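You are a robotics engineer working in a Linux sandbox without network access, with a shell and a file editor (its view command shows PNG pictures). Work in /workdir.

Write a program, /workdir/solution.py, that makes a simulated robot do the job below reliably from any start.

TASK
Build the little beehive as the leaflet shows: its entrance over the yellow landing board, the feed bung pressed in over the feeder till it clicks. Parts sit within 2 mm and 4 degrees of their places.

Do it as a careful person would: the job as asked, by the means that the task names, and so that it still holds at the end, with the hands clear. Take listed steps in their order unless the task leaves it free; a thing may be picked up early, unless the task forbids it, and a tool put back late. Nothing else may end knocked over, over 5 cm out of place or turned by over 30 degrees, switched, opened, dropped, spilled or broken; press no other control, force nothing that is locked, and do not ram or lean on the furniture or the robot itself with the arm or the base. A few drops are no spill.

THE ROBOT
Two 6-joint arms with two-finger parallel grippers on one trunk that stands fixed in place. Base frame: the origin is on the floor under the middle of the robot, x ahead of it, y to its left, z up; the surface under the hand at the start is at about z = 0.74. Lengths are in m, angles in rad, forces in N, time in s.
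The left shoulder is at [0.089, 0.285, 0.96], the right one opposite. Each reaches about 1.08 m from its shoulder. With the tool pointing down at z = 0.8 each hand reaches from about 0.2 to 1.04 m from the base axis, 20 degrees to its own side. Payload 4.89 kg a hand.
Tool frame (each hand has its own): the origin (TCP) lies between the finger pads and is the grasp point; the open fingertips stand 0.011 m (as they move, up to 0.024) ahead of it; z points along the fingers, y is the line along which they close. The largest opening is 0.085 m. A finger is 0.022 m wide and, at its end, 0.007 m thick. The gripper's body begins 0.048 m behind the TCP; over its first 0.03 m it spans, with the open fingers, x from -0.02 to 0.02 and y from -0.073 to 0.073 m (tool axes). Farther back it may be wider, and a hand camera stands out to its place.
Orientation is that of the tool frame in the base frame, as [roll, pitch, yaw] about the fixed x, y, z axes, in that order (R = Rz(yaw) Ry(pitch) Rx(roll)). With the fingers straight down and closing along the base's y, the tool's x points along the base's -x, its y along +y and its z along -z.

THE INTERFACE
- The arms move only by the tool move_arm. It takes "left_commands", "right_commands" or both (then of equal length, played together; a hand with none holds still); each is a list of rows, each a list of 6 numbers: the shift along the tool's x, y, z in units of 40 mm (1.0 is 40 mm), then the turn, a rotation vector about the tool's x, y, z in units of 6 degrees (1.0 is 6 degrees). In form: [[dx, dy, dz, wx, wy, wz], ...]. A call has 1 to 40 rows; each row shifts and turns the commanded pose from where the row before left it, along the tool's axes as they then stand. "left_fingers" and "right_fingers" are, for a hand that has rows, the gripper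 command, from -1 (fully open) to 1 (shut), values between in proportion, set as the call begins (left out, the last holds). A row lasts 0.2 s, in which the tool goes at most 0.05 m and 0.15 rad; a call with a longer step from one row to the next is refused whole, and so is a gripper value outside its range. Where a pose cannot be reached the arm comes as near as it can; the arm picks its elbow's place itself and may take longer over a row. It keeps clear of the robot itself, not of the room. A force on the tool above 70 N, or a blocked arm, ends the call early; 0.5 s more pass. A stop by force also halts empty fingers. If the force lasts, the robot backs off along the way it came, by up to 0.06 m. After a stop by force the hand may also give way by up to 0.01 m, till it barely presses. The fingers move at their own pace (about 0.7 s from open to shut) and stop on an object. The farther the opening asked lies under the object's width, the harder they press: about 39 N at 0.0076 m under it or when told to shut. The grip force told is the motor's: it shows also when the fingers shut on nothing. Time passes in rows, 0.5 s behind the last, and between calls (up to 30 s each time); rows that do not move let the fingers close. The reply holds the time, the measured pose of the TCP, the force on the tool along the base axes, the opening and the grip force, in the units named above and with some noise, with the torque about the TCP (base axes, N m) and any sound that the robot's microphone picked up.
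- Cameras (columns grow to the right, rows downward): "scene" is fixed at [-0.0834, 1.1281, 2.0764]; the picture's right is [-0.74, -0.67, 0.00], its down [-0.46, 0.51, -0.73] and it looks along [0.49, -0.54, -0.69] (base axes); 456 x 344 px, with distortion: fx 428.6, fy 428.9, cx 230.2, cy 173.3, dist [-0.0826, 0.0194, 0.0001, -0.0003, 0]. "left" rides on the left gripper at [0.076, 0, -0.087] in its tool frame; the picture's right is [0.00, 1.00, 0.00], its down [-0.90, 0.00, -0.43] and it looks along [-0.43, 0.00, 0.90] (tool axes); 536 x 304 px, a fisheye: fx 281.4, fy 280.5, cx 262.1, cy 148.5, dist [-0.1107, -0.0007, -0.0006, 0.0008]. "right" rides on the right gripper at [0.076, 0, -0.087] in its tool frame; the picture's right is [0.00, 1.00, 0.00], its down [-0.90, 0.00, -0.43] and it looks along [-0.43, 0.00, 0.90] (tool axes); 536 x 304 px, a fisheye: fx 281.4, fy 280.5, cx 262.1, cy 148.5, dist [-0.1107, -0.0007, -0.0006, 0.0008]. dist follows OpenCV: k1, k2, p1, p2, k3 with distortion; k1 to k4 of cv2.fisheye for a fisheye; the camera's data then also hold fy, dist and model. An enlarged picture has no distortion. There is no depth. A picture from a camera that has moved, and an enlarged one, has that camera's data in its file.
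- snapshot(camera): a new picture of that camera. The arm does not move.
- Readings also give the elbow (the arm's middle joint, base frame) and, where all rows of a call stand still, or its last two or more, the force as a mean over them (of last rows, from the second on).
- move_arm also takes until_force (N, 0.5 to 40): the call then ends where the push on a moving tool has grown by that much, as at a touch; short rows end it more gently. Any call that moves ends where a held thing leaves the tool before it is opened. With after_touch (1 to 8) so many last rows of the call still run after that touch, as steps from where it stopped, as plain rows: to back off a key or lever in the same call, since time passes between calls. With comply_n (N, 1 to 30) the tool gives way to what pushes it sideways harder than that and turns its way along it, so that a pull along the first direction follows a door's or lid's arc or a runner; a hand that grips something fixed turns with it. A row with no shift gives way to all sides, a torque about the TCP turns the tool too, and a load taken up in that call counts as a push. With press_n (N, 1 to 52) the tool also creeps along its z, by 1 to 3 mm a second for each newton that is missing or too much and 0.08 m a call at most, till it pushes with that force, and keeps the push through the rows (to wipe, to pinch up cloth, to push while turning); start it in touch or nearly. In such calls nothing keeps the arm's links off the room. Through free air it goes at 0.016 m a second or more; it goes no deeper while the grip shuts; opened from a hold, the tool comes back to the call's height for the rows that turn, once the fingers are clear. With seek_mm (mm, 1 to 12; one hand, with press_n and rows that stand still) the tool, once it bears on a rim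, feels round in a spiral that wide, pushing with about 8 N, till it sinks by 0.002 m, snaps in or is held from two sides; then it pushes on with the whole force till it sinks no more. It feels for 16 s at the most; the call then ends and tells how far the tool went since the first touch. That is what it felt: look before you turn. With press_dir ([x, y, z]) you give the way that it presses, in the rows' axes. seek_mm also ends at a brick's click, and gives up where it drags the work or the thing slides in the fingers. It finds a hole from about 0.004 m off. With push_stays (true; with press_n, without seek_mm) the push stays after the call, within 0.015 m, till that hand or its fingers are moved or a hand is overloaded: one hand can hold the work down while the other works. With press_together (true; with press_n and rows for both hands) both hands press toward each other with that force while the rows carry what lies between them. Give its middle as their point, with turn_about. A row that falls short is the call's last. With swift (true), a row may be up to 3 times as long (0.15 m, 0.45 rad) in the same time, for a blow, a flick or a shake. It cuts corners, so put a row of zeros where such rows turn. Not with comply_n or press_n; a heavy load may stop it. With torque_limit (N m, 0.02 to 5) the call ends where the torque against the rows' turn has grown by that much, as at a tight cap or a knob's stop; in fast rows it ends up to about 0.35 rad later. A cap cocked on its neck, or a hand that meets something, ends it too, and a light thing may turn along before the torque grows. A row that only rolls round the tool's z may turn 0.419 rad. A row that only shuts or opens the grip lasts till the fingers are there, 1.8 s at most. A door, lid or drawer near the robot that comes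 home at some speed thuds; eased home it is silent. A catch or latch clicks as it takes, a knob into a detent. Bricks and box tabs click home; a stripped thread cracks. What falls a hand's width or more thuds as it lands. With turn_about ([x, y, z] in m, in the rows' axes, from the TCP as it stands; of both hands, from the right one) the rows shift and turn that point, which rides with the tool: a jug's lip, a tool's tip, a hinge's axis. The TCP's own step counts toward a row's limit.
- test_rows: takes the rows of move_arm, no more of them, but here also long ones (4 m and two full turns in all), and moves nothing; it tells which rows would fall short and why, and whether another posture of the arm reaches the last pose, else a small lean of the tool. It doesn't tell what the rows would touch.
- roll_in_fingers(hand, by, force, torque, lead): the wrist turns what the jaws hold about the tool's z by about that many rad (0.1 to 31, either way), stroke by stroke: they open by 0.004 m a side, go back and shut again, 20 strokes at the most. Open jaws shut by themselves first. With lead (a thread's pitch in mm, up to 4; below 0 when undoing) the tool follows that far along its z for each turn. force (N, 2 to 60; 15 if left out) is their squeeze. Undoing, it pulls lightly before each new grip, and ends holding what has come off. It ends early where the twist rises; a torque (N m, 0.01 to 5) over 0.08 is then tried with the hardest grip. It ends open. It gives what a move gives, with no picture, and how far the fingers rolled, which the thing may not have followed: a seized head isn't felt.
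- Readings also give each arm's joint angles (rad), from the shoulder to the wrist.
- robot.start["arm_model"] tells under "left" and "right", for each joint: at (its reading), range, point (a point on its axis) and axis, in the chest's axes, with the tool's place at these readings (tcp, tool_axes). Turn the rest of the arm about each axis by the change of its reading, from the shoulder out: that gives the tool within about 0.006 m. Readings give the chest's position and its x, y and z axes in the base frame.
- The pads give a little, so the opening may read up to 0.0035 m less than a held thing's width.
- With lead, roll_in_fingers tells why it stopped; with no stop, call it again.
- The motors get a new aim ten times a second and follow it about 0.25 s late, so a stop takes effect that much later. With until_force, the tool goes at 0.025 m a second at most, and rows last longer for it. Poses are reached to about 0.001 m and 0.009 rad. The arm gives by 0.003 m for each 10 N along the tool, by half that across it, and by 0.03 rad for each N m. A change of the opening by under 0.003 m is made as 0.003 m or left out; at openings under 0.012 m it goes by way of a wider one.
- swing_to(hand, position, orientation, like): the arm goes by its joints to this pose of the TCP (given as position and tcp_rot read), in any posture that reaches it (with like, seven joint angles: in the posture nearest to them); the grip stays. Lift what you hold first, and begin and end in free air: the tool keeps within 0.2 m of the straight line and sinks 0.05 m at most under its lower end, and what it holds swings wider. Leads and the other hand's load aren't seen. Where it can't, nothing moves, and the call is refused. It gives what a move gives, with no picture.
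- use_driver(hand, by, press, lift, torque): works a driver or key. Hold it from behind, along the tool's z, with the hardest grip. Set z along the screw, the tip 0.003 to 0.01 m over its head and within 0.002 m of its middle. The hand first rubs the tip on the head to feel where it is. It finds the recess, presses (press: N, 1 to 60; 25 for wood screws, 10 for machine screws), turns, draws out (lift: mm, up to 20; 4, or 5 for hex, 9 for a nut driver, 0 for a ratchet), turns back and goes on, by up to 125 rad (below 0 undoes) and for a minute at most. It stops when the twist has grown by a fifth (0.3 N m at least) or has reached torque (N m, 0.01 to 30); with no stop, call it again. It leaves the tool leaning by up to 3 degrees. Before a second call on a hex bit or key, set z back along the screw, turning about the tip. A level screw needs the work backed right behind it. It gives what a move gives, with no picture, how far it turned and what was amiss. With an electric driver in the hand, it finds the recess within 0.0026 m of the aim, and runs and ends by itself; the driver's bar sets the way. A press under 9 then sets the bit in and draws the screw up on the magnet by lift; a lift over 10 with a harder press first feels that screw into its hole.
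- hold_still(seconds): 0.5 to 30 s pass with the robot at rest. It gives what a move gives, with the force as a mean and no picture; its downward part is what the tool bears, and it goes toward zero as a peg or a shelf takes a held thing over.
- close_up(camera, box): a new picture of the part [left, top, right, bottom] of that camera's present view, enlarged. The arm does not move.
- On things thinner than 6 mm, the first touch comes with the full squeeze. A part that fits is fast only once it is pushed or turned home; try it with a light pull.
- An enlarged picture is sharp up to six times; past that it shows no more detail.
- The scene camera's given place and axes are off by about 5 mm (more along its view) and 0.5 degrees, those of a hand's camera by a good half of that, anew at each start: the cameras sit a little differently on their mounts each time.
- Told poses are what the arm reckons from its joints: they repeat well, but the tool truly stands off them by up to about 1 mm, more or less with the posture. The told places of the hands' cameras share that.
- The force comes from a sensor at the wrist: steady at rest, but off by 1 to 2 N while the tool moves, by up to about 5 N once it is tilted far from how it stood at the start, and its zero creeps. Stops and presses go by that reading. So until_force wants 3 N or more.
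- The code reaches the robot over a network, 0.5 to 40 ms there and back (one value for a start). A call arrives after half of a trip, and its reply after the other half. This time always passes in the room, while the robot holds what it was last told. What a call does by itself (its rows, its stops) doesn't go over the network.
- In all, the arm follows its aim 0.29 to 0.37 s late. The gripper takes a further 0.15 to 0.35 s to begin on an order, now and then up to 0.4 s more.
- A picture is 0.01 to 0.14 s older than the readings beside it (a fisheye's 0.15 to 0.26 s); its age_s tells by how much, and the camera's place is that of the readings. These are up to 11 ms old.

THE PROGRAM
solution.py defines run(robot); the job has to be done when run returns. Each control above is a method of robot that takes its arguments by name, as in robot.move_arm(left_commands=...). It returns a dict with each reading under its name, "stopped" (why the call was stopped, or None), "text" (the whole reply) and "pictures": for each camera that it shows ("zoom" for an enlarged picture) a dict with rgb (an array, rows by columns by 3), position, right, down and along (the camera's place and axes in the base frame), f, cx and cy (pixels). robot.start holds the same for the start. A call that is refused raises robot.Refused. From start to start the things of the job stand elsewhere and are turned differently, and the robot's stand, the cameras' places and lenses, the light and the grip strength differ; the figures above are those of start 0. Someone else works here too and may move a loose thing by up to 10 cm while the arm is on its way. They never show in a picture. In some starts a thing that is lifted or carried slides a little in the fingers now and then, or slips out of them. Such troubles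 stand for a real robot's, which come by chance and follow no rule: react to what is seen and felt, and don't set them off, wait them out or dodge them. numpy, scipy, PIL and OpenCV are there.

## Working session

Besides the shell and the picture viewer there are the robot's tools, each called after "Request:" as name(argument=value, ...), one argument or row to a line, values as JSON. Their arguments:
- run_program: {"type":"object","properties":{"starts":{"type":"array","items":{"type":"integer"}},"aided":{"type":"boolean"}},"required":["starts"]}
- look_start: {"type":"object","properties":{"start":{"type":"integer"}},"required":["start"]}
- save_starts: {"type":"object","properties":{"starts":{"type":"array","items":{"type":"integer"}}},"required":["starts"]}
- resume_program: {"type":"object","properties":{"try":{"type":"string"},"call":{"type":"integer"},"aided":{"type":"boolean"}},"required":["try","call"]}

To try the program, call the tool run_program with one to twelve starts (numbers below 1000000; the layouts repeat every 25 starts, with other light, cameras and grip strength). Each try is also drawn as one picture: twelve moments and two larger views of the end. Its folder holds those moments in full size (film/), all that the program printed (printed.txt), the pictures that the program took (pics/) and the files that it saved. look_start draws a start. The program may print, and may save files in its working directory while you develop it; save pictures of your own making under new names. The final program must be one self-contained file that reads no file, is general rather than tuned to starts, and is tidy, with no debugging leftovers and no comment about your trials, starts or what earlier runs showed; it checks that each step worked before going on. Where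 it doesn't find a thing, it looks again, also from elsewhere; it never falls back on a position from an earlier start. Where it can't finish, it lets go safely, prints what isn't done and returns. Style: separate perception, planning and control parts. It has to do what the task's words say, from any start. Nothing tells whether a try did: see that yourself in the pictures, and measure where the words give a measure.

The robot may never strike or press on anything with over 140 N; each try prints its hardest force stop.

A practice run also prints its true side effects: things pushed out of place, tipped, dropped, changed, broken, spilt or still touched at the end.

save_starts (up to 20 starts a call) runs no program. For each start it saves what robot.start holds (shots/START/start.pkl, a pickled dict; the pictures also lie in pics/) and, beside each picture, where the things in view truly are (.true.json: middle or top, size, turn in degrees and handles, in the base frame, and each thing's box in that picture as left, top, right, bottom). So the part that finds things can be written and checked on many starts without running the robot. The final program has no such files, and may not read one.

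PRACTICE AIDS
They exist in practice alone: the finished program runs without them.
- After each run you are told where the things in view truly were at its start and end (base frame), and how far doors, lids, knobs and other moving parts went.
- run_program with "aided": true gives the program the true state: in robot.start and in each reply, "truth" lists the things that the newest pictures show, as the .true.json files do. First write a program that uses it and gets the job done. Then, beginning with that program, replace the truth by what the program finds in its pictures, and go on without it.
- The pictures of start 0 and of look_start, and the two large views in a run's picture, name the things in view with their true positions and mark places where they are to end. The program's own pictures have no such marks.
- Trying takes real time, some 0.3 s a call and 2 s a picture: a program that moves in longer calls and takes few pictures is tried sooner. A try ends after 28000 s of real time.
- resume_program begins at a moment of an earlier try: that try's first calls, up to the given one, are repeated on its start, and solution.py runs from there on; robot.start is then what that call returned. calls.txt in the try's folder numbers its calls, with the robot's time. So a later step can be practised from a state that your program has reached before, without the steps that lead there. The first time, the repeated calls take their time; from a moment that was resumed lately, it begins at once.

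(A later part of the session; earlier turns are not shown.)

```bash
cd /workdir/runs; grep -n "MISHAP\|STEP\|shift\|slide\|fallen" 032_start97/log.txt | head -60; echo; grep -n -A30 "STEP cell plug" 032_start97/log.txt | cut -c1-220 | head -80
```

```text
9:  locate entrance slide q0.34 (needs 0.14) [0.709 0.405 0.741]
18:shift feeder right to [ 0.77 -0.55] tilt 0 cost 0.1
23:shift floor left to [0.76 0.  ] tilt 0 cost 0.4
28:STEP mesh screen right tilt 0 cost 0.8 t=187.4
36:STEP body left tilt 0 cost 0.5 t=227.8
44:STEP entrance slide right tilt 10 cost 0.4 t=284.8
45:  #20 update entrance slide q0.45 d[1.  0.5 0.8] r[ 1.3 -1.  -0.3] | err[0.9 0.  0.1] yaw -0.8 tilt 73
46:  #21 held 0.46 0.56+ 0.58 entrance slide q0.56 d[ 1.2  0.3 -0.4] r[-0.1  1.1 -0.2] | err[ 0.   0.8 -0.6] yaw -0.6 tilt 73
47:  #22 held 0.53+ 0.53 0.52 entrance slide q0.53 d[-0.3 -0.1 -0.1] r[ 0.3  0.  -0.1] | err[ 0.1  0.6 -0.4] yaw -0.8 tilt 34
48:  #23 taker entrance slide q0.41 d[-0.2  0.7  1.4] r[ 1.5  0.1 -0.6] | err[-0.8  1.   1.8] yaw -1.4 tilt 34
49:  #24 held 0.46+ 0.48 0.47 entrance slide q0.46 d[-0.   0.1  0. ] r[ 0.   0.1 -0. ] | err[-1.4  0.2 -0.9] yaw -0.9 tilt 1
52:  #26 inspect entrance slide q0.13 d[ 0.5 -0.9  0. ] r[-0.   0.   0.3] | err[1.2 0.3 0.3] yaw 0.4 tilt 0
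53:STEP division board left tilt 0 cost 0.6 t=355.8
61:STEP feeder right tilt 10 cost 0.5 t=405.8
65:MISHAP the feeder slipped out of the fingers 431.7
66:  fallen feeder [0.28 0.09 0.08 0.07 0.06 0.06] [0.28 0.28 0.13 0.08]
67:  #34 fallen h0 tilt 0 feeder q0.28 d[ -1.3 -44.8 -55.1] r[0.2 0.1 8.6] | err[ 0.4 -0.6  0. ] yaw 0.5 tilt 0
68:STEP feeder right tilt 10 cost 0.5 t=450.8
76:STEP wax frame left tilt 0 cost 2.8 t=506.2
84:STEP wax frame left tilt 0 cost 1.7 t=555.4
92:STEP wax frame left tilt 0 cost 3.7 t=600.3
100:STEP crown board right tilt 0 cost 0.3 t=644.5
108:STEP feed bung right tilt 15 cost 2.6 t=696.5
118:STEP cell plug right tilt 0 cost 1.2 t=750.2
120:MISHAP the fingers missed the cell plug 778.3
121:STEP cell plug right tilt 0 cost 1.2 t=778.3
123:MISHAP the cell plug is not where it was 792.3
124:  fallen cell plug [0.17 0.06 0.06 0.06 0.06 0.04] [0.17 0.21 0.05 0.06]
125:  #67 fallen h0 tilt 180 cell plug q0.17 d[18.6 86.4 -0. ] r[-180.   -0.    0.] | err[ 0.4 -0.1  0.5] yaw -6.0 tilt 180
126:  fallen cell plug [0.15 0.15 0.09 0.08 0.07 0.06] [0.15 0.17 0.17 0.1 ]
127:  #68 fallen h0 tilt 180 cell plug q0.15 d[18.8 86.4 -0. ] r[-180.   -0.    0.] | err[ 0.6 -0.1  0.5] yaw -6.0 tilt 180
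131:  fallen cell plug [0.17 0.17 0.08 0.07 0.07 0.07] [0.17 0.18 0.18 0.08]
133:STEP cell plug left tilt 15 cost 1.9 t=904.0
134:  fallen cell plug [0.21 0.21 0.09 0.08 0.06 0.04] [0.21 0.21 0.21 0.09]
138:MISHAP the cell plug slipped out of the fingers 962.9
139:  fallen cell plug [0.11 0.1  0.08 0.08 0.08 0.08] [0.01 0.11 0.11 0.11 0.11]
140:  #72 fallen h10 tilt 83 cell plug q0.11 d[  42.4   -8.8 -202.5] r[-123.    19.3 -109.6] | err[  640.4 -1129.3   749. ] yaw -12.6 tilt 91
141:  fallen cell plug [0.07 0.07 0.06 0.06 0.06 0.06] [0.   0.07 0.06 0.05 0.06]
142:  #73 fallen h31 tilt 73 cell plug q0.07 d[  40.3    2.3 -182.2] r[-59.5 -79.5 -40.9] | err[  638.3 -1118.2   769.3] yaw 12.6 tilt 91
146:MISHAP the cell plug is not to be seen 1059.2
150:MISHAP the cell plug is not to be seen 1099.5
151:  fallen cell plug [0.15 0.14 0.12 0.08 0.07 0.07] [0.01 0.15 0.21 0.11 0.13]
152:  #74 fallen h22 tilt 66 cell plug q0.21 d[ -19.3   92.1 -189.3] r[-76.2 -72.  -64.6] | err[  578.7 -1028.4   762.1] yaw -13.1 tilt 91
156:STEP cell plug right tilt 0 cost 1.5 t=1180.7
157:  fallen cell plug [0.13 0.1  0.08 0.08 0.08 0.07] [0.   0.13 0.14 0.11 0.08]
159:MISHAP the cell plug is not where it was 1220.0
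160:  fallen cell plug [0.11 0.11 0.1  0.09 0.09 0.09] [0.01 0.11 0.1  0.09 0.11]
161:  #76 fallen h17 tilt 82 cell plug q0.11 d[ 51.  -99.9  -5.9] r[ 13.4  12.5 -89.6] | err[  629.6 -1128.3   756.2] yaw -13.3 tilt 91
162:  fallen cell plug [0.07 0.07 0.07 0.07 0.06 0.05] [0.   0.07 0.07 0.07 0.07]
163:  #77 fallen h-5 tilt 89 cell plug q0.07 d[122.5 -81.6 -28.2] r[ 17.8  17.6 -87.2] | err[  701.1 -1110.    734. ] yaw -11.4 tilt 91
167:MISHAP the cell plug is not to be seen 1319.1
168:  fallen cell plug [0.11 0.1  0.09 0.09 0.09 0.08] [0.01 0.11 0.12 0.1  0.08]
169:  #78 fallen h149 tilt 0 cell plug q0.11 d[115.  -15.8 133.7] r[-50.9 -51.5 -78.7] | err[  693.7 -1044.1   895.8] yaw -13.0 tilt 91
170:  fallen cell plug [0.1  0.1  0.09 0.08 0.06 0.05] [0.   0.1  0.09 0.09 0.09]
171:  #79 fallen h149 tilt 68 cell plug q0.10 d[100.2  24.5 126.4] r[ 0.4  2.  -0.5] | err[  678.9 -1003.9   888.5] yaw -13.5 tilt 91
175:  fallen cell plug [0.05 0.05 0.05 0.04 0.04 0.04] [0.05 0.07 0.05 0.05]
177:MISHAP the cell plug is not where it seemed to be 1453.0
178:  fallen cell plug [0.15 0.14 0.13 0.11 0.09 0.09] [0.   0.15 0.14 0.14 0.12]
179:  #81 fallen h152 tilt 90 cell plug q0.15 d[ 89.5 555.8 159. ] r[-7.3  7.2 90.2] | err[  691.4 -1092.9   891.1] yaw -12.7 tilt 91
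180:  fallen cell plug [0.12 0.12 0.12 0.11 0.11 0.09] [0.01 0.12 0.12 0.12 0.12]

118:STEP cell plug right tilt 0 cost 1.2 t=750.2
119-  #65 update cell plug q0.45 d[-0.1  0.2  0.1] r[-0.  0.  0.] | err[ 0.8 -0.5  0.5] yaw -3.0 tilt 0
120-MISHAP the fingers missed the cell plug 778.3
121:STEP cell plug right tilt 0 cost 1.2 t=778.3
122-  #66 update cell plug q0.01 d[ 0.9 -2.4 -0. ] r[ 0.  0. -0.] | err[-17.3 -88.9   0.5] yaw -6.0 tilt 180
123-MISHAP the cell plug is not where it was 792.3
124-  fallen cell plug [0.17 0.06 0.06 0.06 0.06 0.04] [0.17 0.21 0.05 0.06]
125-  #67 fallen h0 tilt 180 cell plug q0.17 d[18.6 86.4 -0. ] r[-180.   -0.    0.] | err[ 0.4 -0.1  0.5] yaw -6.0 tilt 180
126-  fallen cell plug [0.15 0.15 0.09 0.08 0.07 0.06] [0.15 0.17 0.17 0.1 ]
127-  #68 fallen h0 tilt 180 cell plug q0.15 d[18.8 86.4 -0. ] r[-180.   -0.    0.] | err[ 0.6 -0.1  0.5] yaw -6.0 tilt 180
128-  group floor q0.34 moved [-0.9 -0.6  0.1]
129-  group rack q0.26 moved [ 0.3 -0.3 -0. ]
130-  locate cell plug q0.19 (needs 0.14) [ 0.678 -0.333  0.775]
131-  fallen cell plug [0.17 0.17 0.08 0.07 0.07 0.07] [0.17 0.18 0.18 0.08]
132-  #69 update cell plug q0.17 d[ 0.4 -0.2  0.1] r[-0.  0. -0.] | err[ 0.7 -0.4  0.7] yaw -6.0 tilt 180
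133:STEP cell plug left tilt 15 cost 1.9 t=904.0
134-  fallen cell plug [0.21 0.21 0.09 0.08 0.06 0.04] [0.21 0.21 0.21 0.09]
135-  #70 update cell plug q0.21 d[-0.2  0.5  0. ] r[-0.  0. -0.] | err[0.5 0.1 0.8] yaw -6.0 tilt 180
136-  #71 held 0.27 0.31 0.34+ cell plug q0.34 d[ 1.   0.7 -2.5] r[-0.  -0.9  0.3] | err[ 0.5 -0.2 -2.6] yaw -6.3 tilt 179
137-  SOUND 'thud' 961.1
138-MISHAP the cell plug slipped out of the fingers 962.9
139-  fallen cell plug [0.11 0.1  0.08 0.08 0.08 0.08] [0.01 0.11 0.11 0.11 0.11]
140-  #72 fallen h10 tilt 83 cell plug q0.11 d[  42.4   -8.8 -202.5] r[-123.    19.3 -109.6] | err[  640.4 -1129.3   749. ] yaw -12.6 tilt 91
141-  fallen cell plug [0.07 0.07 0.06 0.06 0.06 0.06] [0.   0.07 0.06 0.05 0.06]
142-  #73 fallen h31 tilt 73 cell plug q0.07 d[  40.3    2.3 -182.2] r[-59.5 -79.5 -40.9] | err[  638.3 -1118.2   769.3] yaw 12.6 tilt 91
143-  group floor q0.41 moved [-0.1 -0.4 -0.2]
144-  group rack q0.27 moved [ 0.7  0.  -0.1]
145-  locate cell plug q0.13 (needs 0.14) [ 0.636 -0.64   0.752]
146-MISHAP the cell plug is not to be seen 1059.2
147-  group floor q0.36 moved [ 0.2  0.1 -0. ]
148-  group rack q0.26 moved [-1.  -0.2 -0.1]
149-  locate cell plug q0.12 (needs 0.14) [ 0.641 -0.601  0.743]
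150-MISHAP the cell plug is not to be seen 1099.5
151-  fallen cell plug [0.15 0.14 0.12 0.08 0.07 0.07] [0.01 0.15 0.21 0.11 0.13]
152-  #74 fallen h22 tilt 66 cell plug q0.21 d[ -19.3   92.1 -189.3] r[-76.2 -72.  -64.6] | err[  578.7 -1028.4   762.1] yaw -13.1 tilt 91
153-  group floor q0.35 moved [-0.4  0.1  0.1]
154-  group rack q0.26 moved [ 0.  -0.   0.1]
155-  locate cell plug q0.15 (needs 0.25) [ 0.693 -0.61   0.753]
156:STEP cell plug right tilt 0 cost 1.5 t=1180.7
157-  fallen cell plug [0.13 0.1  0.08 0.08 0.08 0.07] [0.   0.13 0.14 0.11 0.08]
158-  #75 update cell plug q0.05 d[1.3 2.  2.1] r[  0.  -17.2   6. ] | err[  579.9 -1026.4   764.3] yaw -7.3 tilt 91
159-MISHAP the cell plug is not where it was 1220.0
160-  fallen cell plug [0.11 0.11 0.1  0.09 0.09 0.09] [0.01 0.11 0.1  0.09 0.11]
161-  #76 fallen h17 tilt 82 cell plug q0.11 d[ 51.  -99.9  -5.9] r[ 13.4  12.5 -89.6] | err[  629.6 -1128.3   756.2] yaw -13.3 tilt 91
162-  fallen cell plug [0.07 0.07 0.07 0.07 0.06 0.05] [0.   0.07 0.07 0.07 0.07]
163-  #77 fallen h-5 tilt 89 cell plug q0.07 d[122.5 -81.6 -28.2] r[ 17.8  17.6 -87.2] | err[  701.1 -1110.    734. ] yaw -11.4 tilt 91
164-  group floor q0.41 moved [ 0.1 -0.1 -0. ]
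165-  group rack q0.28 moved [ 0.7  0.  -0. ]
166-  locate cell plug q0.13 (needs 0.14) [ 0.648 -0.578  0.746]
167-MISHAP the cell plug is not to be seen 1319.1
168-  fallen cell plug [0.11 0.1  0.09 0.09 0.09 0.08] [0.01 0.11 0.12 0.1  0.08]
169-  #78 fallen h149 tilt 0 cell plug q0.11 d[115.  -15.8 133.7] r[-50.9 -51.5 -78.7] | err[  693.7 -1044.1   895.8] yaw -13.0 tilt 91
170-  fallen cell plug [0.1  0.1  0.09 0.08 0.06 0.05] [0.   0.1  0.09 0.09 0.09]
171-  #79 fallen h149 tilt 68 cell plug q0.10 d[100.2  24.5 126.4] r[ 0.4  2.  -0.5] | err[  678.9 -1003.9   888.5] yaw -13.5 tilt 91
172-  group floor q0.37 moved [ 0.4  0.2 -0.1]
173-  group rack q0.26 moved [-1.   0.4 -0.1]
174-  locate cell plug q0.18 (needs 0.14) [ 0.693 -0.621  0.746]
175-  fallen cell plug [0.05 0.05 0.05 0.04 0.04 0.04] [0.05 0.07 0.05 0.05]
176-  #80 update cell plug q0.04 d[ 2.  -4.  -2.7] r[ -0.  -13.1  -0.4] | err[  603.9 -1652.7   729.5] yaw -13.6 tilt 91
177-MISHAP the cell plug is not where it seemed to be 1453.0
178-  fallen cell plug [0.15 0.14 0.13 0.11 0.09 0.09] [0.   0.15 0.14 0.14 0.12]
179-  #81 fallen h152 tilt 90 cell plug q0.15 d[ 89.5 555.8 159. ] r[-7.3  7.2 90.2] | err[  691.4 -1092.9   891.1] yaw -12.7 tilt 91
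180-  fallen cell plug [0.12 0.12 0.12 0.11 0.11 0.09] [0.01 0.12 0.12 0.12 0.12]
181-  #82 fallen h149 tilt 81 cell plug q0.12 d[176.8 619.  156.3] r[  29.8   -0.  -177.5] | err[  778.7 -1029.7   888.4] yaw -13.1 tilt 91
182-  group floor q0.34 moved [-0.3  0.4  0. ]
183-  group rack q0.25 moved [ 0.3 -0.3  0.1]
184-  locate cell plug q0.14 (needs 0.14) [ 0.649 -0.67   0.746]
185-  fallen cell plug [0.06 0.06 0.04 0.04 0.04 0.04] [0.06 0.06 0.06 0.04]
186-  #83 update cell plug q0.04 d[-3.8  2.2 -1. ] r[  0.3 -10.1   3.2] | err[  553.7 -1696.8   734.1] yaw -8.4 tilt 91
```

View /workdir/runs/032_start97/film.png

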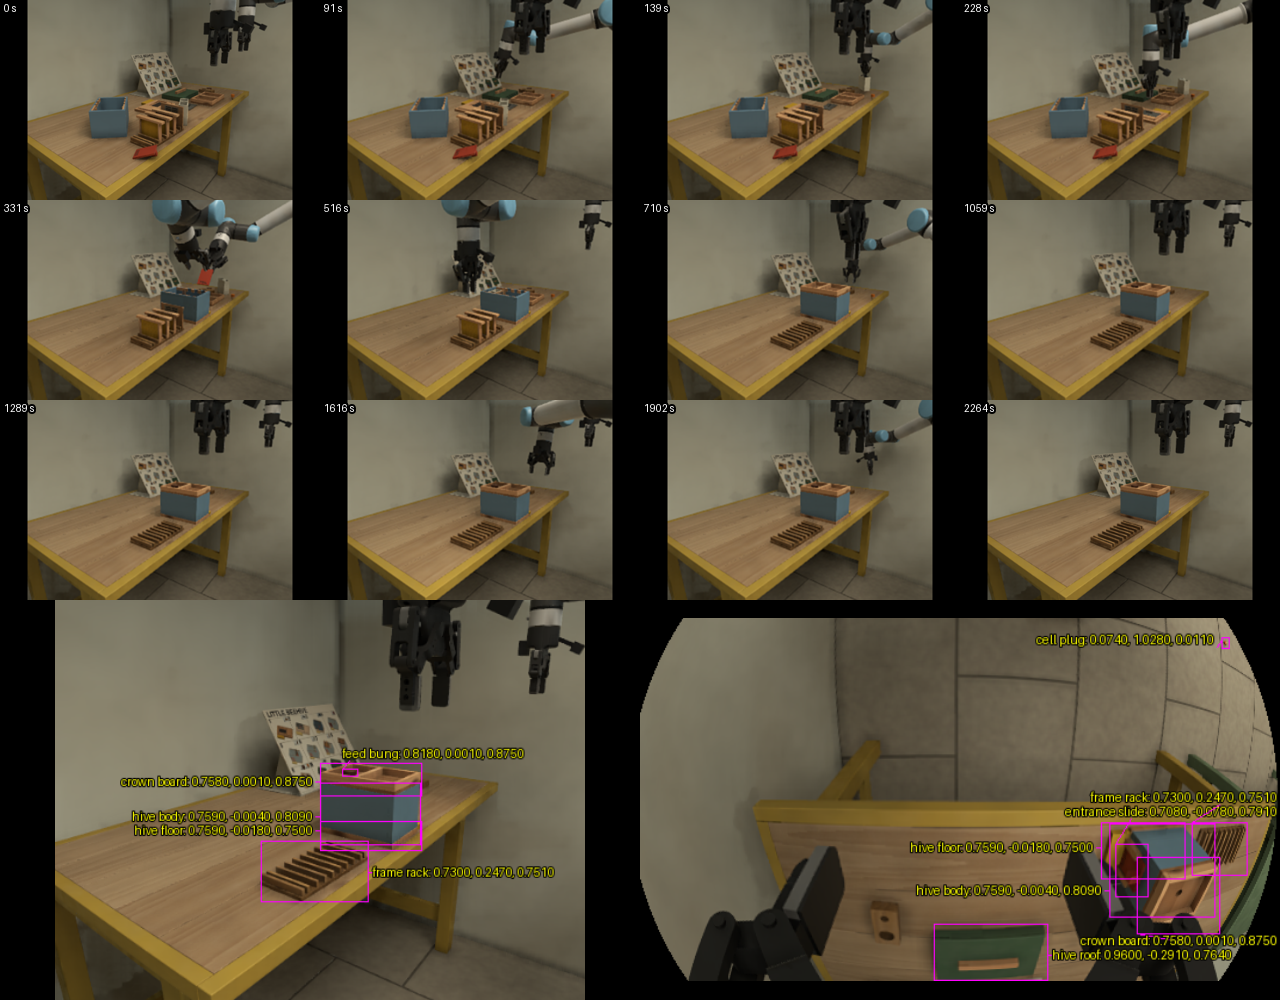

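```bash
cd /workdir/runs; ls -ld --time-style=full-iso 032_start* | awk '{print $7,$9}'; for s in 97 98 99; do ls -l --time-style=full-iso 032_start$s | awk '{print $7,$9}' | sort | sed -n '2p;$p'; done; head -3 032_start97/moves.txt; awk '$1>=765 && $1<=795' 032_start97/moves.txt | cut -c1-250 | head -30; grep -n " 77[0-9]\.\| 76[0-9]\.\| 78[0-9]\." 032_start97/calls.txt | cut -c1-200 | head -30
```

```text
17:14:32.490458302 032_start100
17:14:15.194459079 032_start101
17:26:33.246425934 032_start102
17:19:44.134444306 032_start103
17:18:39.946447189 032_start104
17:13:40.630460631 032_start105
17:17:56.074449159 032_start106
18:18:57.766284717 032_start97
17:25:31.374428712 032_start98
17:17:17.618450886 032_start99
00:00:00.000000000 calls.txt
18:18:57.494284729 film
00:00:00.000000000 calls.txt
17:25:31.170428721 film
00:00:00.000000000 calls.txt
17:17:17.522450891 film
2.4 left 8 {'left_fingers': -1.0, 'right_fingers': -1.0} [0.6494, 0.4398, 1.0798] F [0.3, 0.0, -0.2] [0.01, 0.06, 0.01] w 0.0853 0.1  
2.4 right 8 {'left_fingers': -1.0, 'right_fingers': -1.0} [0.6497, -0.1193, 1.0798] F [0.1, -0.5, 0.3] [0.08, 0.01, 0.0] w 0.0853 0.1  
5.8 left 8 {'left_fingers': -1.0, 'right_fingers': -1.0} [0.6501, 0.1399, 1.0803] F [0.7, 0.6, -0.3] [-0.08, 0.1, -0.01] w 0.0853 0.0  
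766.6 right 5 {'right_fingers': 0.2094117647058823} [0.6605, -0.42, 0.875] F [0.0, -0.6, 0.1] [0.1, 0.0, 0.01] w 0.0338 0.1  
769.1 right 2 {} [0.6603, -0.4195, 0.8314] F [-0.2, -0.5, 0.2] [0.09, -0.05, 0.0] w 0.0338 0.0  
772.2 right 12 {'until_force': 6} [0.6604, -0.4193, 0.786] F [0.0, -0.4, 0.6] [0.06, -0.04, 0.02] w 0.0338 0.0  
773.9 right 2 {'right_fingers': 1.0} [0.6604, -0.4194, 0.7859] F [0.3, -0.4, 0.1] [0.07, 0.0, 0.02] w 0.0 30.7  
775.6 right 2 {'right_fingers': 0.2094117647058823} [0.6604, -0.4194, 0.786] F [0.3, -0.3, 0.6] [0.05, 0.01, 0.02] w 0.0338 0.1  
777.2 right 4 {} [0.6601, -0.4196, 0.8158] F [0.0, -0.3, -0.2] [0.05, -0.01, 0.02] w 0.0338 0.0  
778.3 right 2 {} [0.6599, -0.4194, 0.8661] F [-0.1, -0.5, -0.6] [0.08, -0.02, -0.01] w 0.0338 0.1  
788.2 right 5 {'right_fingers': 0.2094117647058823} [0.75, -0.4197, 0.8749] F [-0.4, -0.6, 0.3] [0.08, -0.09, 0.01] w 0.0338 0.1  
791.2 right 5 {'right_fingers': 0.2094117647058823} [0.6602, -0.4196, 0.875] F [0.3, -0.3, -0.2] [0.07, 0.03, -0.01] w 0.0338 0.1  
406:406 763.6 s move_arm
407:407 764.6 s hold_still
408:408 764.6 s snapshot
409:409 766.6 s move_arm
410:410 767.6 s hold_still
411:411 767.6 s snapshot
412:412 769.1 s move_arm
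413:413 772.2 s move_arm
414:414 773.9 s move_arm
415:415 775.6 s move_arm
416:416 777.2 s move_arm
417:417 778.3 s move_arm
418:418 788.2 s move_arm
419:419 789.3 s hold_still
420:420 789.3 s snapshot
```

```bash
cd /workdir/runs; grep -A22 "STEP feed bung" 032_start103/log.txt | cut -c1-200 | head -40; echo ------; grep -A28 "STEP cell plug" 032_start102/log.txt | cut -c1-200 | head -50; cat ../dev/debug.py
```

```text
STEP feed bung right tilt 0 cost 1.2 t=752.4
  #59 update feed bung q0.47 d[ 0.8 -0.1 -0.2] r[-0.  0. -0.] | err[ 0.3  0.5 -0.2] yaw 6.0 tilt 0
MISHAP the fingers missed the feed bung 778.8
STEP feed bung right tilt 0 cost 1.2 t=778.8
  #60 update feed bung q0.51 d[-36.3 -70.2   0.3] r[ 0.  0. -0.] | err[-0.1  0.3 -0.8] yaw 8.0 tilt 0
MISHAP the feed bung has moved 790.0
STEP feed bung right tilt 0 cost 1.2 t=790.0
  #61 update feed bung q0.54 d[ 0.5  0.  -0.2] r[ 0.  0. -0.] | err[ 0.4  0.3 -1.1] yaw 8.0 tilt 0
  #62 grasped feed bung q0.37 d[-0.5 -0.5  0. ] r[-0.1  0.  -0.2] | err[-0.9  0.8  1.1] yaw 8.2 tilt 0
    bias [ 0.2 -0.1 -0.3] [ 0.3 -0.8 -0. ]
  #63 held 0.47* 0.47 0.47 feed bung q0.47 d[ 0.   0.1 -0.2] r[-0.4  0.  -0. ] | err[-0.6  0.4  1.2] yaw 8.2 tilt 0
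  #64 update crown board q0.58 d[-0.1  0.2 -0. ] r[0. 0. 0.] | err[0.1 1.  0.1] yaw -0.1 tilt 0
  lowered: over 0.5 of 11, off [-0.6 -0.1] F [ 0.3 -0.4  0.5]
  #65 inspect feed bung q0.49 d[-1.  -0.4 -0. ] r[0. 0. 0.] | err[ 0.2  0.5 -1.4] yaw 7.9 tilt 0
  SOUND 'snap' 839.2
  pressed to -0.1 1
STEP cell plug right tilt 0 cost 1.2 t=840.3
  #66 update cell plug q0.48 d[ 0.   0.  -0.1] r[-0. -0.  0.] | err[0.7 0.9 0.3] yaw -14.0 tilt 0
  #67 grasped cell plug q0.46 d[-0.6  0.9  0. ] r[ 0.3 -0.  -0. ] | err[0.3 0.6 0.8] yaw -14.0 tilt 0
    bias [ 0.8 -0.1 -1.2] [-0.2  1.  -0. ]
  #68 held 0.42* 0.42 0.41 cell plug q0.42 d[ 0.   0.1 -0.3] r[-0.   0.1  0. ] | err[ 0.5 -0.3  0.6] yaw -14.0 tilt 0
  #69 update crown board q0.60 d[-0.4 -0.7  0.1] r[-0.  -0.   0.1] | err[-0.3  0.3  0.2] yaw 0.0 tilt 0
  lowered: over -0.2 of 19, off [ 0.3 -0.4] F [0.  0.9 0.2]
  #70 inspect cell plug q0.72 d[-0.2  0.6  0. ] r[-0.  0.  0.] | err[-0.6  0.9  0.7] yaw -14.0 tilt 0
STEP roof right tilt 0 cost 0.3 t=886.1
  #71 update crown board q0.47 d[-0.2  0.1 -0.1] r[-0.   0.  -0.2] | err[-0.5  0.4  0.1] yaw -0.1 tilt 0
  #72 update roof q0.51 d[ 0.2 -0.2 -0.1] r[-0.  -0.  -0.1] | err[-0.   0.5 -0.4] yaw -0.5 tilt 0
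  #73 grasped roof q0.46 d[-0.5 -0.4  0. ] r[-0.4 -0.  -0.3] | err[-1.  -0.4  0.4] yaw -0.2 tilt 0
    bias [ 0.1  0.1 -0.3] [0.4 0.3 0.1]
------
STEP cell plug right tilt 0 cost 1.2 t=784.8
  #81 update cell plug q0.48 d[ 0.4  0.2 -0.1] r[-0. -0. -0.] | err[-0.3  0.3  0.3] yaw -13.0 tilt 0
  #82 grasped cell plug q0.44 d[-0.4 -0.1  0. ] r[-0.  -0.  -0.1] | err[-0.1  0.6  0.7] yaw -11.9 tilt 1
    bias [ 0.8 -0.  -1.2] [-0.4  1.2  0. ]
  SOUND 'thud' 813.0
MISHAP the cell plug slipped out of the fingers 814.6
  fallen cell plug [0.23 0.19 0.16 0.14 0.07 0.07] [0.23 0.27 0.31 0.18]
  #83 fallen h137 tilt 104 cell plug q0.31 d[ 18.2  75.1 -51.3] r[ 1.045e+02  1.000e-01 -1.000e-01] | err[ -6.4  20.1 134.4] yaw -3.1 tilt 180
STEP cell plug right tilt 45 cost 7.7 t=836.9
  fallen cell plug [0.2  0.14 0.12 0.11 0.11 0.1 ] [0.01 0.2  0.26 0.04 0.13]
  #84 update cell plug q0.26 d[   6.5  -20.6 -133.1] r[79.5 -1.9  1.4] | err[ 0.1 -0.5  1.3] yaw -3.1 tilt 180
MISHAP the cell plug has moved 855.6
STEP cell plug left tilt 30 cost 1.9 t=855.6
  fallen cell plug [0.29 0.25 0.07 0.05 0.05 0.05] [0.   0.29 0.3  0.3  0.07]
  #85 update cell plug q0.29 d[ 0.4  0.5 -0.1] r[ 0. -0. -0.] | err[ 0.5 -0.   1.2] yaw -3.1 tilt 180
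  #86 held 0.38+ 0.39 0.40 cell plug q0.38 d[ 0.2  1.1 -0. ] r[-1.5  0.  -0.2] | err[ 0.1  0.5 -0.2] yaw -3.4 tilt 180
  #87 held 0.30+ 0.33 0.31 cell plug q0.30 d[-0.2 -0.1  0.1] r[-0.6  0.1 -0. ] | err[-0.3  0.2 -0.1] yaw -14.2 tilt 94
  #88 taker cell plug q0.40 d[-0.9 -0.3 -0.4] r[ 0.6 -0.5 -2.3] | err[-0.8 -0.6 -0.7] yaw 13.5 tilt 94
  #89 held 0.36 0.47+ 0.51 cell plug q0.47 d[-2.   0.   1.3] r[ 0.8 -3.5 -0.1] | err[-2.6  1.1  2.3] yaw 2.5 tilt 3
  #90 update crown board q0.56 d[-0.2 -0.   0.1] r[-0.  -0.  -0.1] | err[0.6 0.4 0.5] yaw 0.7 tilt 0
  lowered: over 10.1 of 19, off [-0.5 -1. ] F [ 1.3 -0.9  2. ]
  #91 held 0.47+ 0.51 0.50 cell plug q0.47 d[0.  0.  0.1] r[ 0.2  0.2 -0. ] | err[-2.   0.2  2.6] yaw 2.4 tilt 4
  #92 update crown board q0.59 d[-1.2  0.7 -0. ] r[ 0.  -0.   0.2] | err[0.5 1.1 0.5] yaw -0.1 tilt 0
  lowered: over 10.3 of 19, off [ 0.8 -1.1] F [ 1.2 -1.5  1.4]
  #93 held 0.43 0.51+ 0.51 cell plug q0.51 d[ 0.5  0.  -0.4] r[-0.3  3.1  0. ] | err[-2.6  0.6  2.3] yaw 3.0 tilt 5
  #94 update crown board q0.58 d[-0.2 -0.2  0. ] r[-0.  -0.  -0.1] | err[0.3 0.9 0.5] yaw -0.2 tilt 0
  lowered: over -1.0 of 19, off [ 0.9 -1.8] F [ 0.6 -2.2  9.9]
  #95 inspect cell plug q0.65 d[-1.8  1.9 -0. ] r[ 0. -0.  0.] | err[-1.5  0.9  1. ] yaw 3.8 tilt 0
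STEP roof right tilt 0 cost 0.8 t=997.5
  #96 update crown board q0.41 d[-0.3  0.1 -0.1] r[ 0.   0.  -0.3] | err[-0.   0.   0.4] yaw -0.5 tilt 0
  #97 update roof q0.48 d[-0.6 -0.2 -0.1] r[-0.  -0.  -0.1] | err[-0.3 -0.6 -0.3] yaw 0.1 tilt 0
  #98 grasped roof q0.41 d[-0.3 -0.6  0. ] r[-0.2 -0.   0.1] | err[ 0.2 -1.3  0.3] yaw 0.0 tilt 0
    bias [ 0.1  0.1 -0.5] [0.8 0.4 0.1]
  #99 held 0.59* 0.59 0.59 roof q0.59 d[ 0.   0.1 -0.1] r[ 0. -0.  0.] | err[-0.2 -0.8  0.7] yaw 0.3 tilt 0
  lowered: over -0.7 of 22, off [-0.5 -0.1] F [-0.6  0.2  0.6]
  #100 inspect roof q0.41 d[-1.3  1.5 -0. ] r[-0.   0.   0.3] | err[-0.3  1.5  0.3] yaw -0.2 tilt 0

# ---- debugging (dev builds only)
import os, pickle, time
_D={'n':0,'t0':time.time(),'robot':None,'truth':[],'seen':{}}
def dbg(*a):
    if _D['robot'] is None: return print(*a,flush=True)
    with open('log.txt','a') as f: print(*a,file=f)
class _Proxy:
    def __init__(s,r): s._r=r; s.start=r.start; s.Refused=r.Refused
    def __getattr__(s,n):
        def call(**k):
            o=getattr(s._r,n)(**k)
            if o.get('truth') and n in ('snapshot','close_up'):
                t=o['truth']; _D['truth']=t['things'] if isinstance(t,dict) and 'things' in t else t
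            if o.get('heard'): dbg('  SOUND',repr(o['heard']),o.get('clock'))
            return o
        return call
def dbg_start(robot):
    _D['robot']=robot; return _Proxy(robot)
def _overlay(view,items):
    im=np.ascontiguousarray(np.clip(view.rgb*(110/view.rgb.mean()),0,255).astype(np.uint8))
    k=2 if im.shape[0]<400 else 1
    im=cv2.resize(im,None,fx=k,fy=k,interpolation=cv2.INTER_CUBIC)
    for shape,place in items:
        p,_=shape.outline(apply(inverse(place),view.eye)); p=apply(place,p); p=p[view.sees(p,skip=shape)]
        for q in (view.project(p)+0.5)*k-0.5: cv2.circle(im,(int(q[0]*16),int(q[1]*16)),12,(0,255,0),-1,cv2.LINE_AA,4)
    return im
_NAMES={'floor':'hive floor','body':'hive body','feeder':'fondant feeder','roof':'hive roof','rack':'frame rack'}
def _true_error(thing,place,R):
    try:
        ts=[t for t in _D['truth'] if t['name']==_NAMES.get(thing.kind.name,thing.kind.name)]
        if not ts: return ''
        c=apply(place,thing.shape.centre); t=min(ts,key=lambda t:np.linalg.norm(t['centre']-c))
        return f" | err{(R.T@(c-t['centre'])/MM).round(1)} yaw {wrap(yaw_of(place)-t['yaw']*DEG,2*np.pi/thing.kind.turns)/DEG:.1f} tilt {t.get('tilt')}"
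    except Exception as e: return repr(e)
def dbg_fit(tag,thing,place,views,quality,tool=None,hold=None):
    if _D['robot'] is None: return
    _D['n']+=1; R=np.eye(3) if tool is None else tool[:3,:3]; c=thing.shape.centre
    d=R.T@(apply(place,c)-apply(thing.pose,c))/MM; r=R.T@rot_vector(place[:3,:3]@thing.pose[:3,:3].T)/DEG
    dbg(f"  #{_D['n']} {tag} {thing.kind.name} q{quality:.2f} d{d.round(1)} r{r.round(1)}"+_true_error(thing,place,R))
    cv2.imwrite(f"f{_D['n']:03d}.jpg",_overlay(views[0],[(thing.shape,place)])[:,:,::-1])
    v=views[0]
    pickle.dump(dict(told=v.told,focal=v.focal,middle=v.middle,model=v.model,dist=v.dist,jpg=cv2.imencode('.png',v.rgb)[1],hand=v.hand,tool=v.tool,opening=v.opening,mount=v.source.mount,tone=v.source.table_tone,truth=_D['truth'],
        tag=tag,hold=hold and dict(bias=hold.bias,width=hold.grip.width,in_hand=hold.in_hand),more=[dict(told=w.told,focal=w.focal,middle=w.middle,model=w.model,dist=w.dist,jpg=cv2.imencode('.png',w.rgb)[1],hand=w.hand,tool=w.tool,opening=w.opening) for w in views[1:]],
        kind=thing.kind.name,before=thing.pose,after=place,hidden=[(s.boxes,s.low,s.high,p) for s,p in v.hidden if s is not thing.shape]),open(f"f{_D['n']:03d}.pkl",'wb'))
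def dbg_call(arms,chunk,options):
    s=arms.state
    with open('moves.txt','a') as f:
        for h in chunk: print(s['clock'],h,len(chunk[h])-1,options,s[h+'_position'],'F',s[h+'_force'],s[h+'_ft_torque'],'w',s[h+'_opening'],s[h+'_grasp_force'],(s['stopped'] or '')[:110],s.get('heard') or '',file=f)
def dbg_scene(b):
    dbg('cams',*[np.r_[c.mount[:3,3]/MM,rot_vector(c.mount[:3,:3])/DEG].round(1) for c in b.arms.cameras.values()],len(b.scene.things),f"wall {b.scene.wall_y:.2f} real {time.time()-_D['t0']:.0f}")
_survey=Skills.survey
def _saving_survey(self):
    vs=_survey(self); _D['s']=_D.get('s',0)+1
    pickle.dump(dict(views=[{k:getattr(v,k) for k in 'focal middle model dist rgb hand tool opening'.split()} for v in vs],
        cams={h:(c.mount,c.table_tone) for h,c in self.arms.cameras.items()},things=[(t.kind.name,t.pose,t.built,t.lost) for t in self.scene.things],table=self.scene.table,site=self.planner.site),open(f"survey{_D['s']}.pkl",'wb'))
    return vs
Skills.survey=_saving_survey
```

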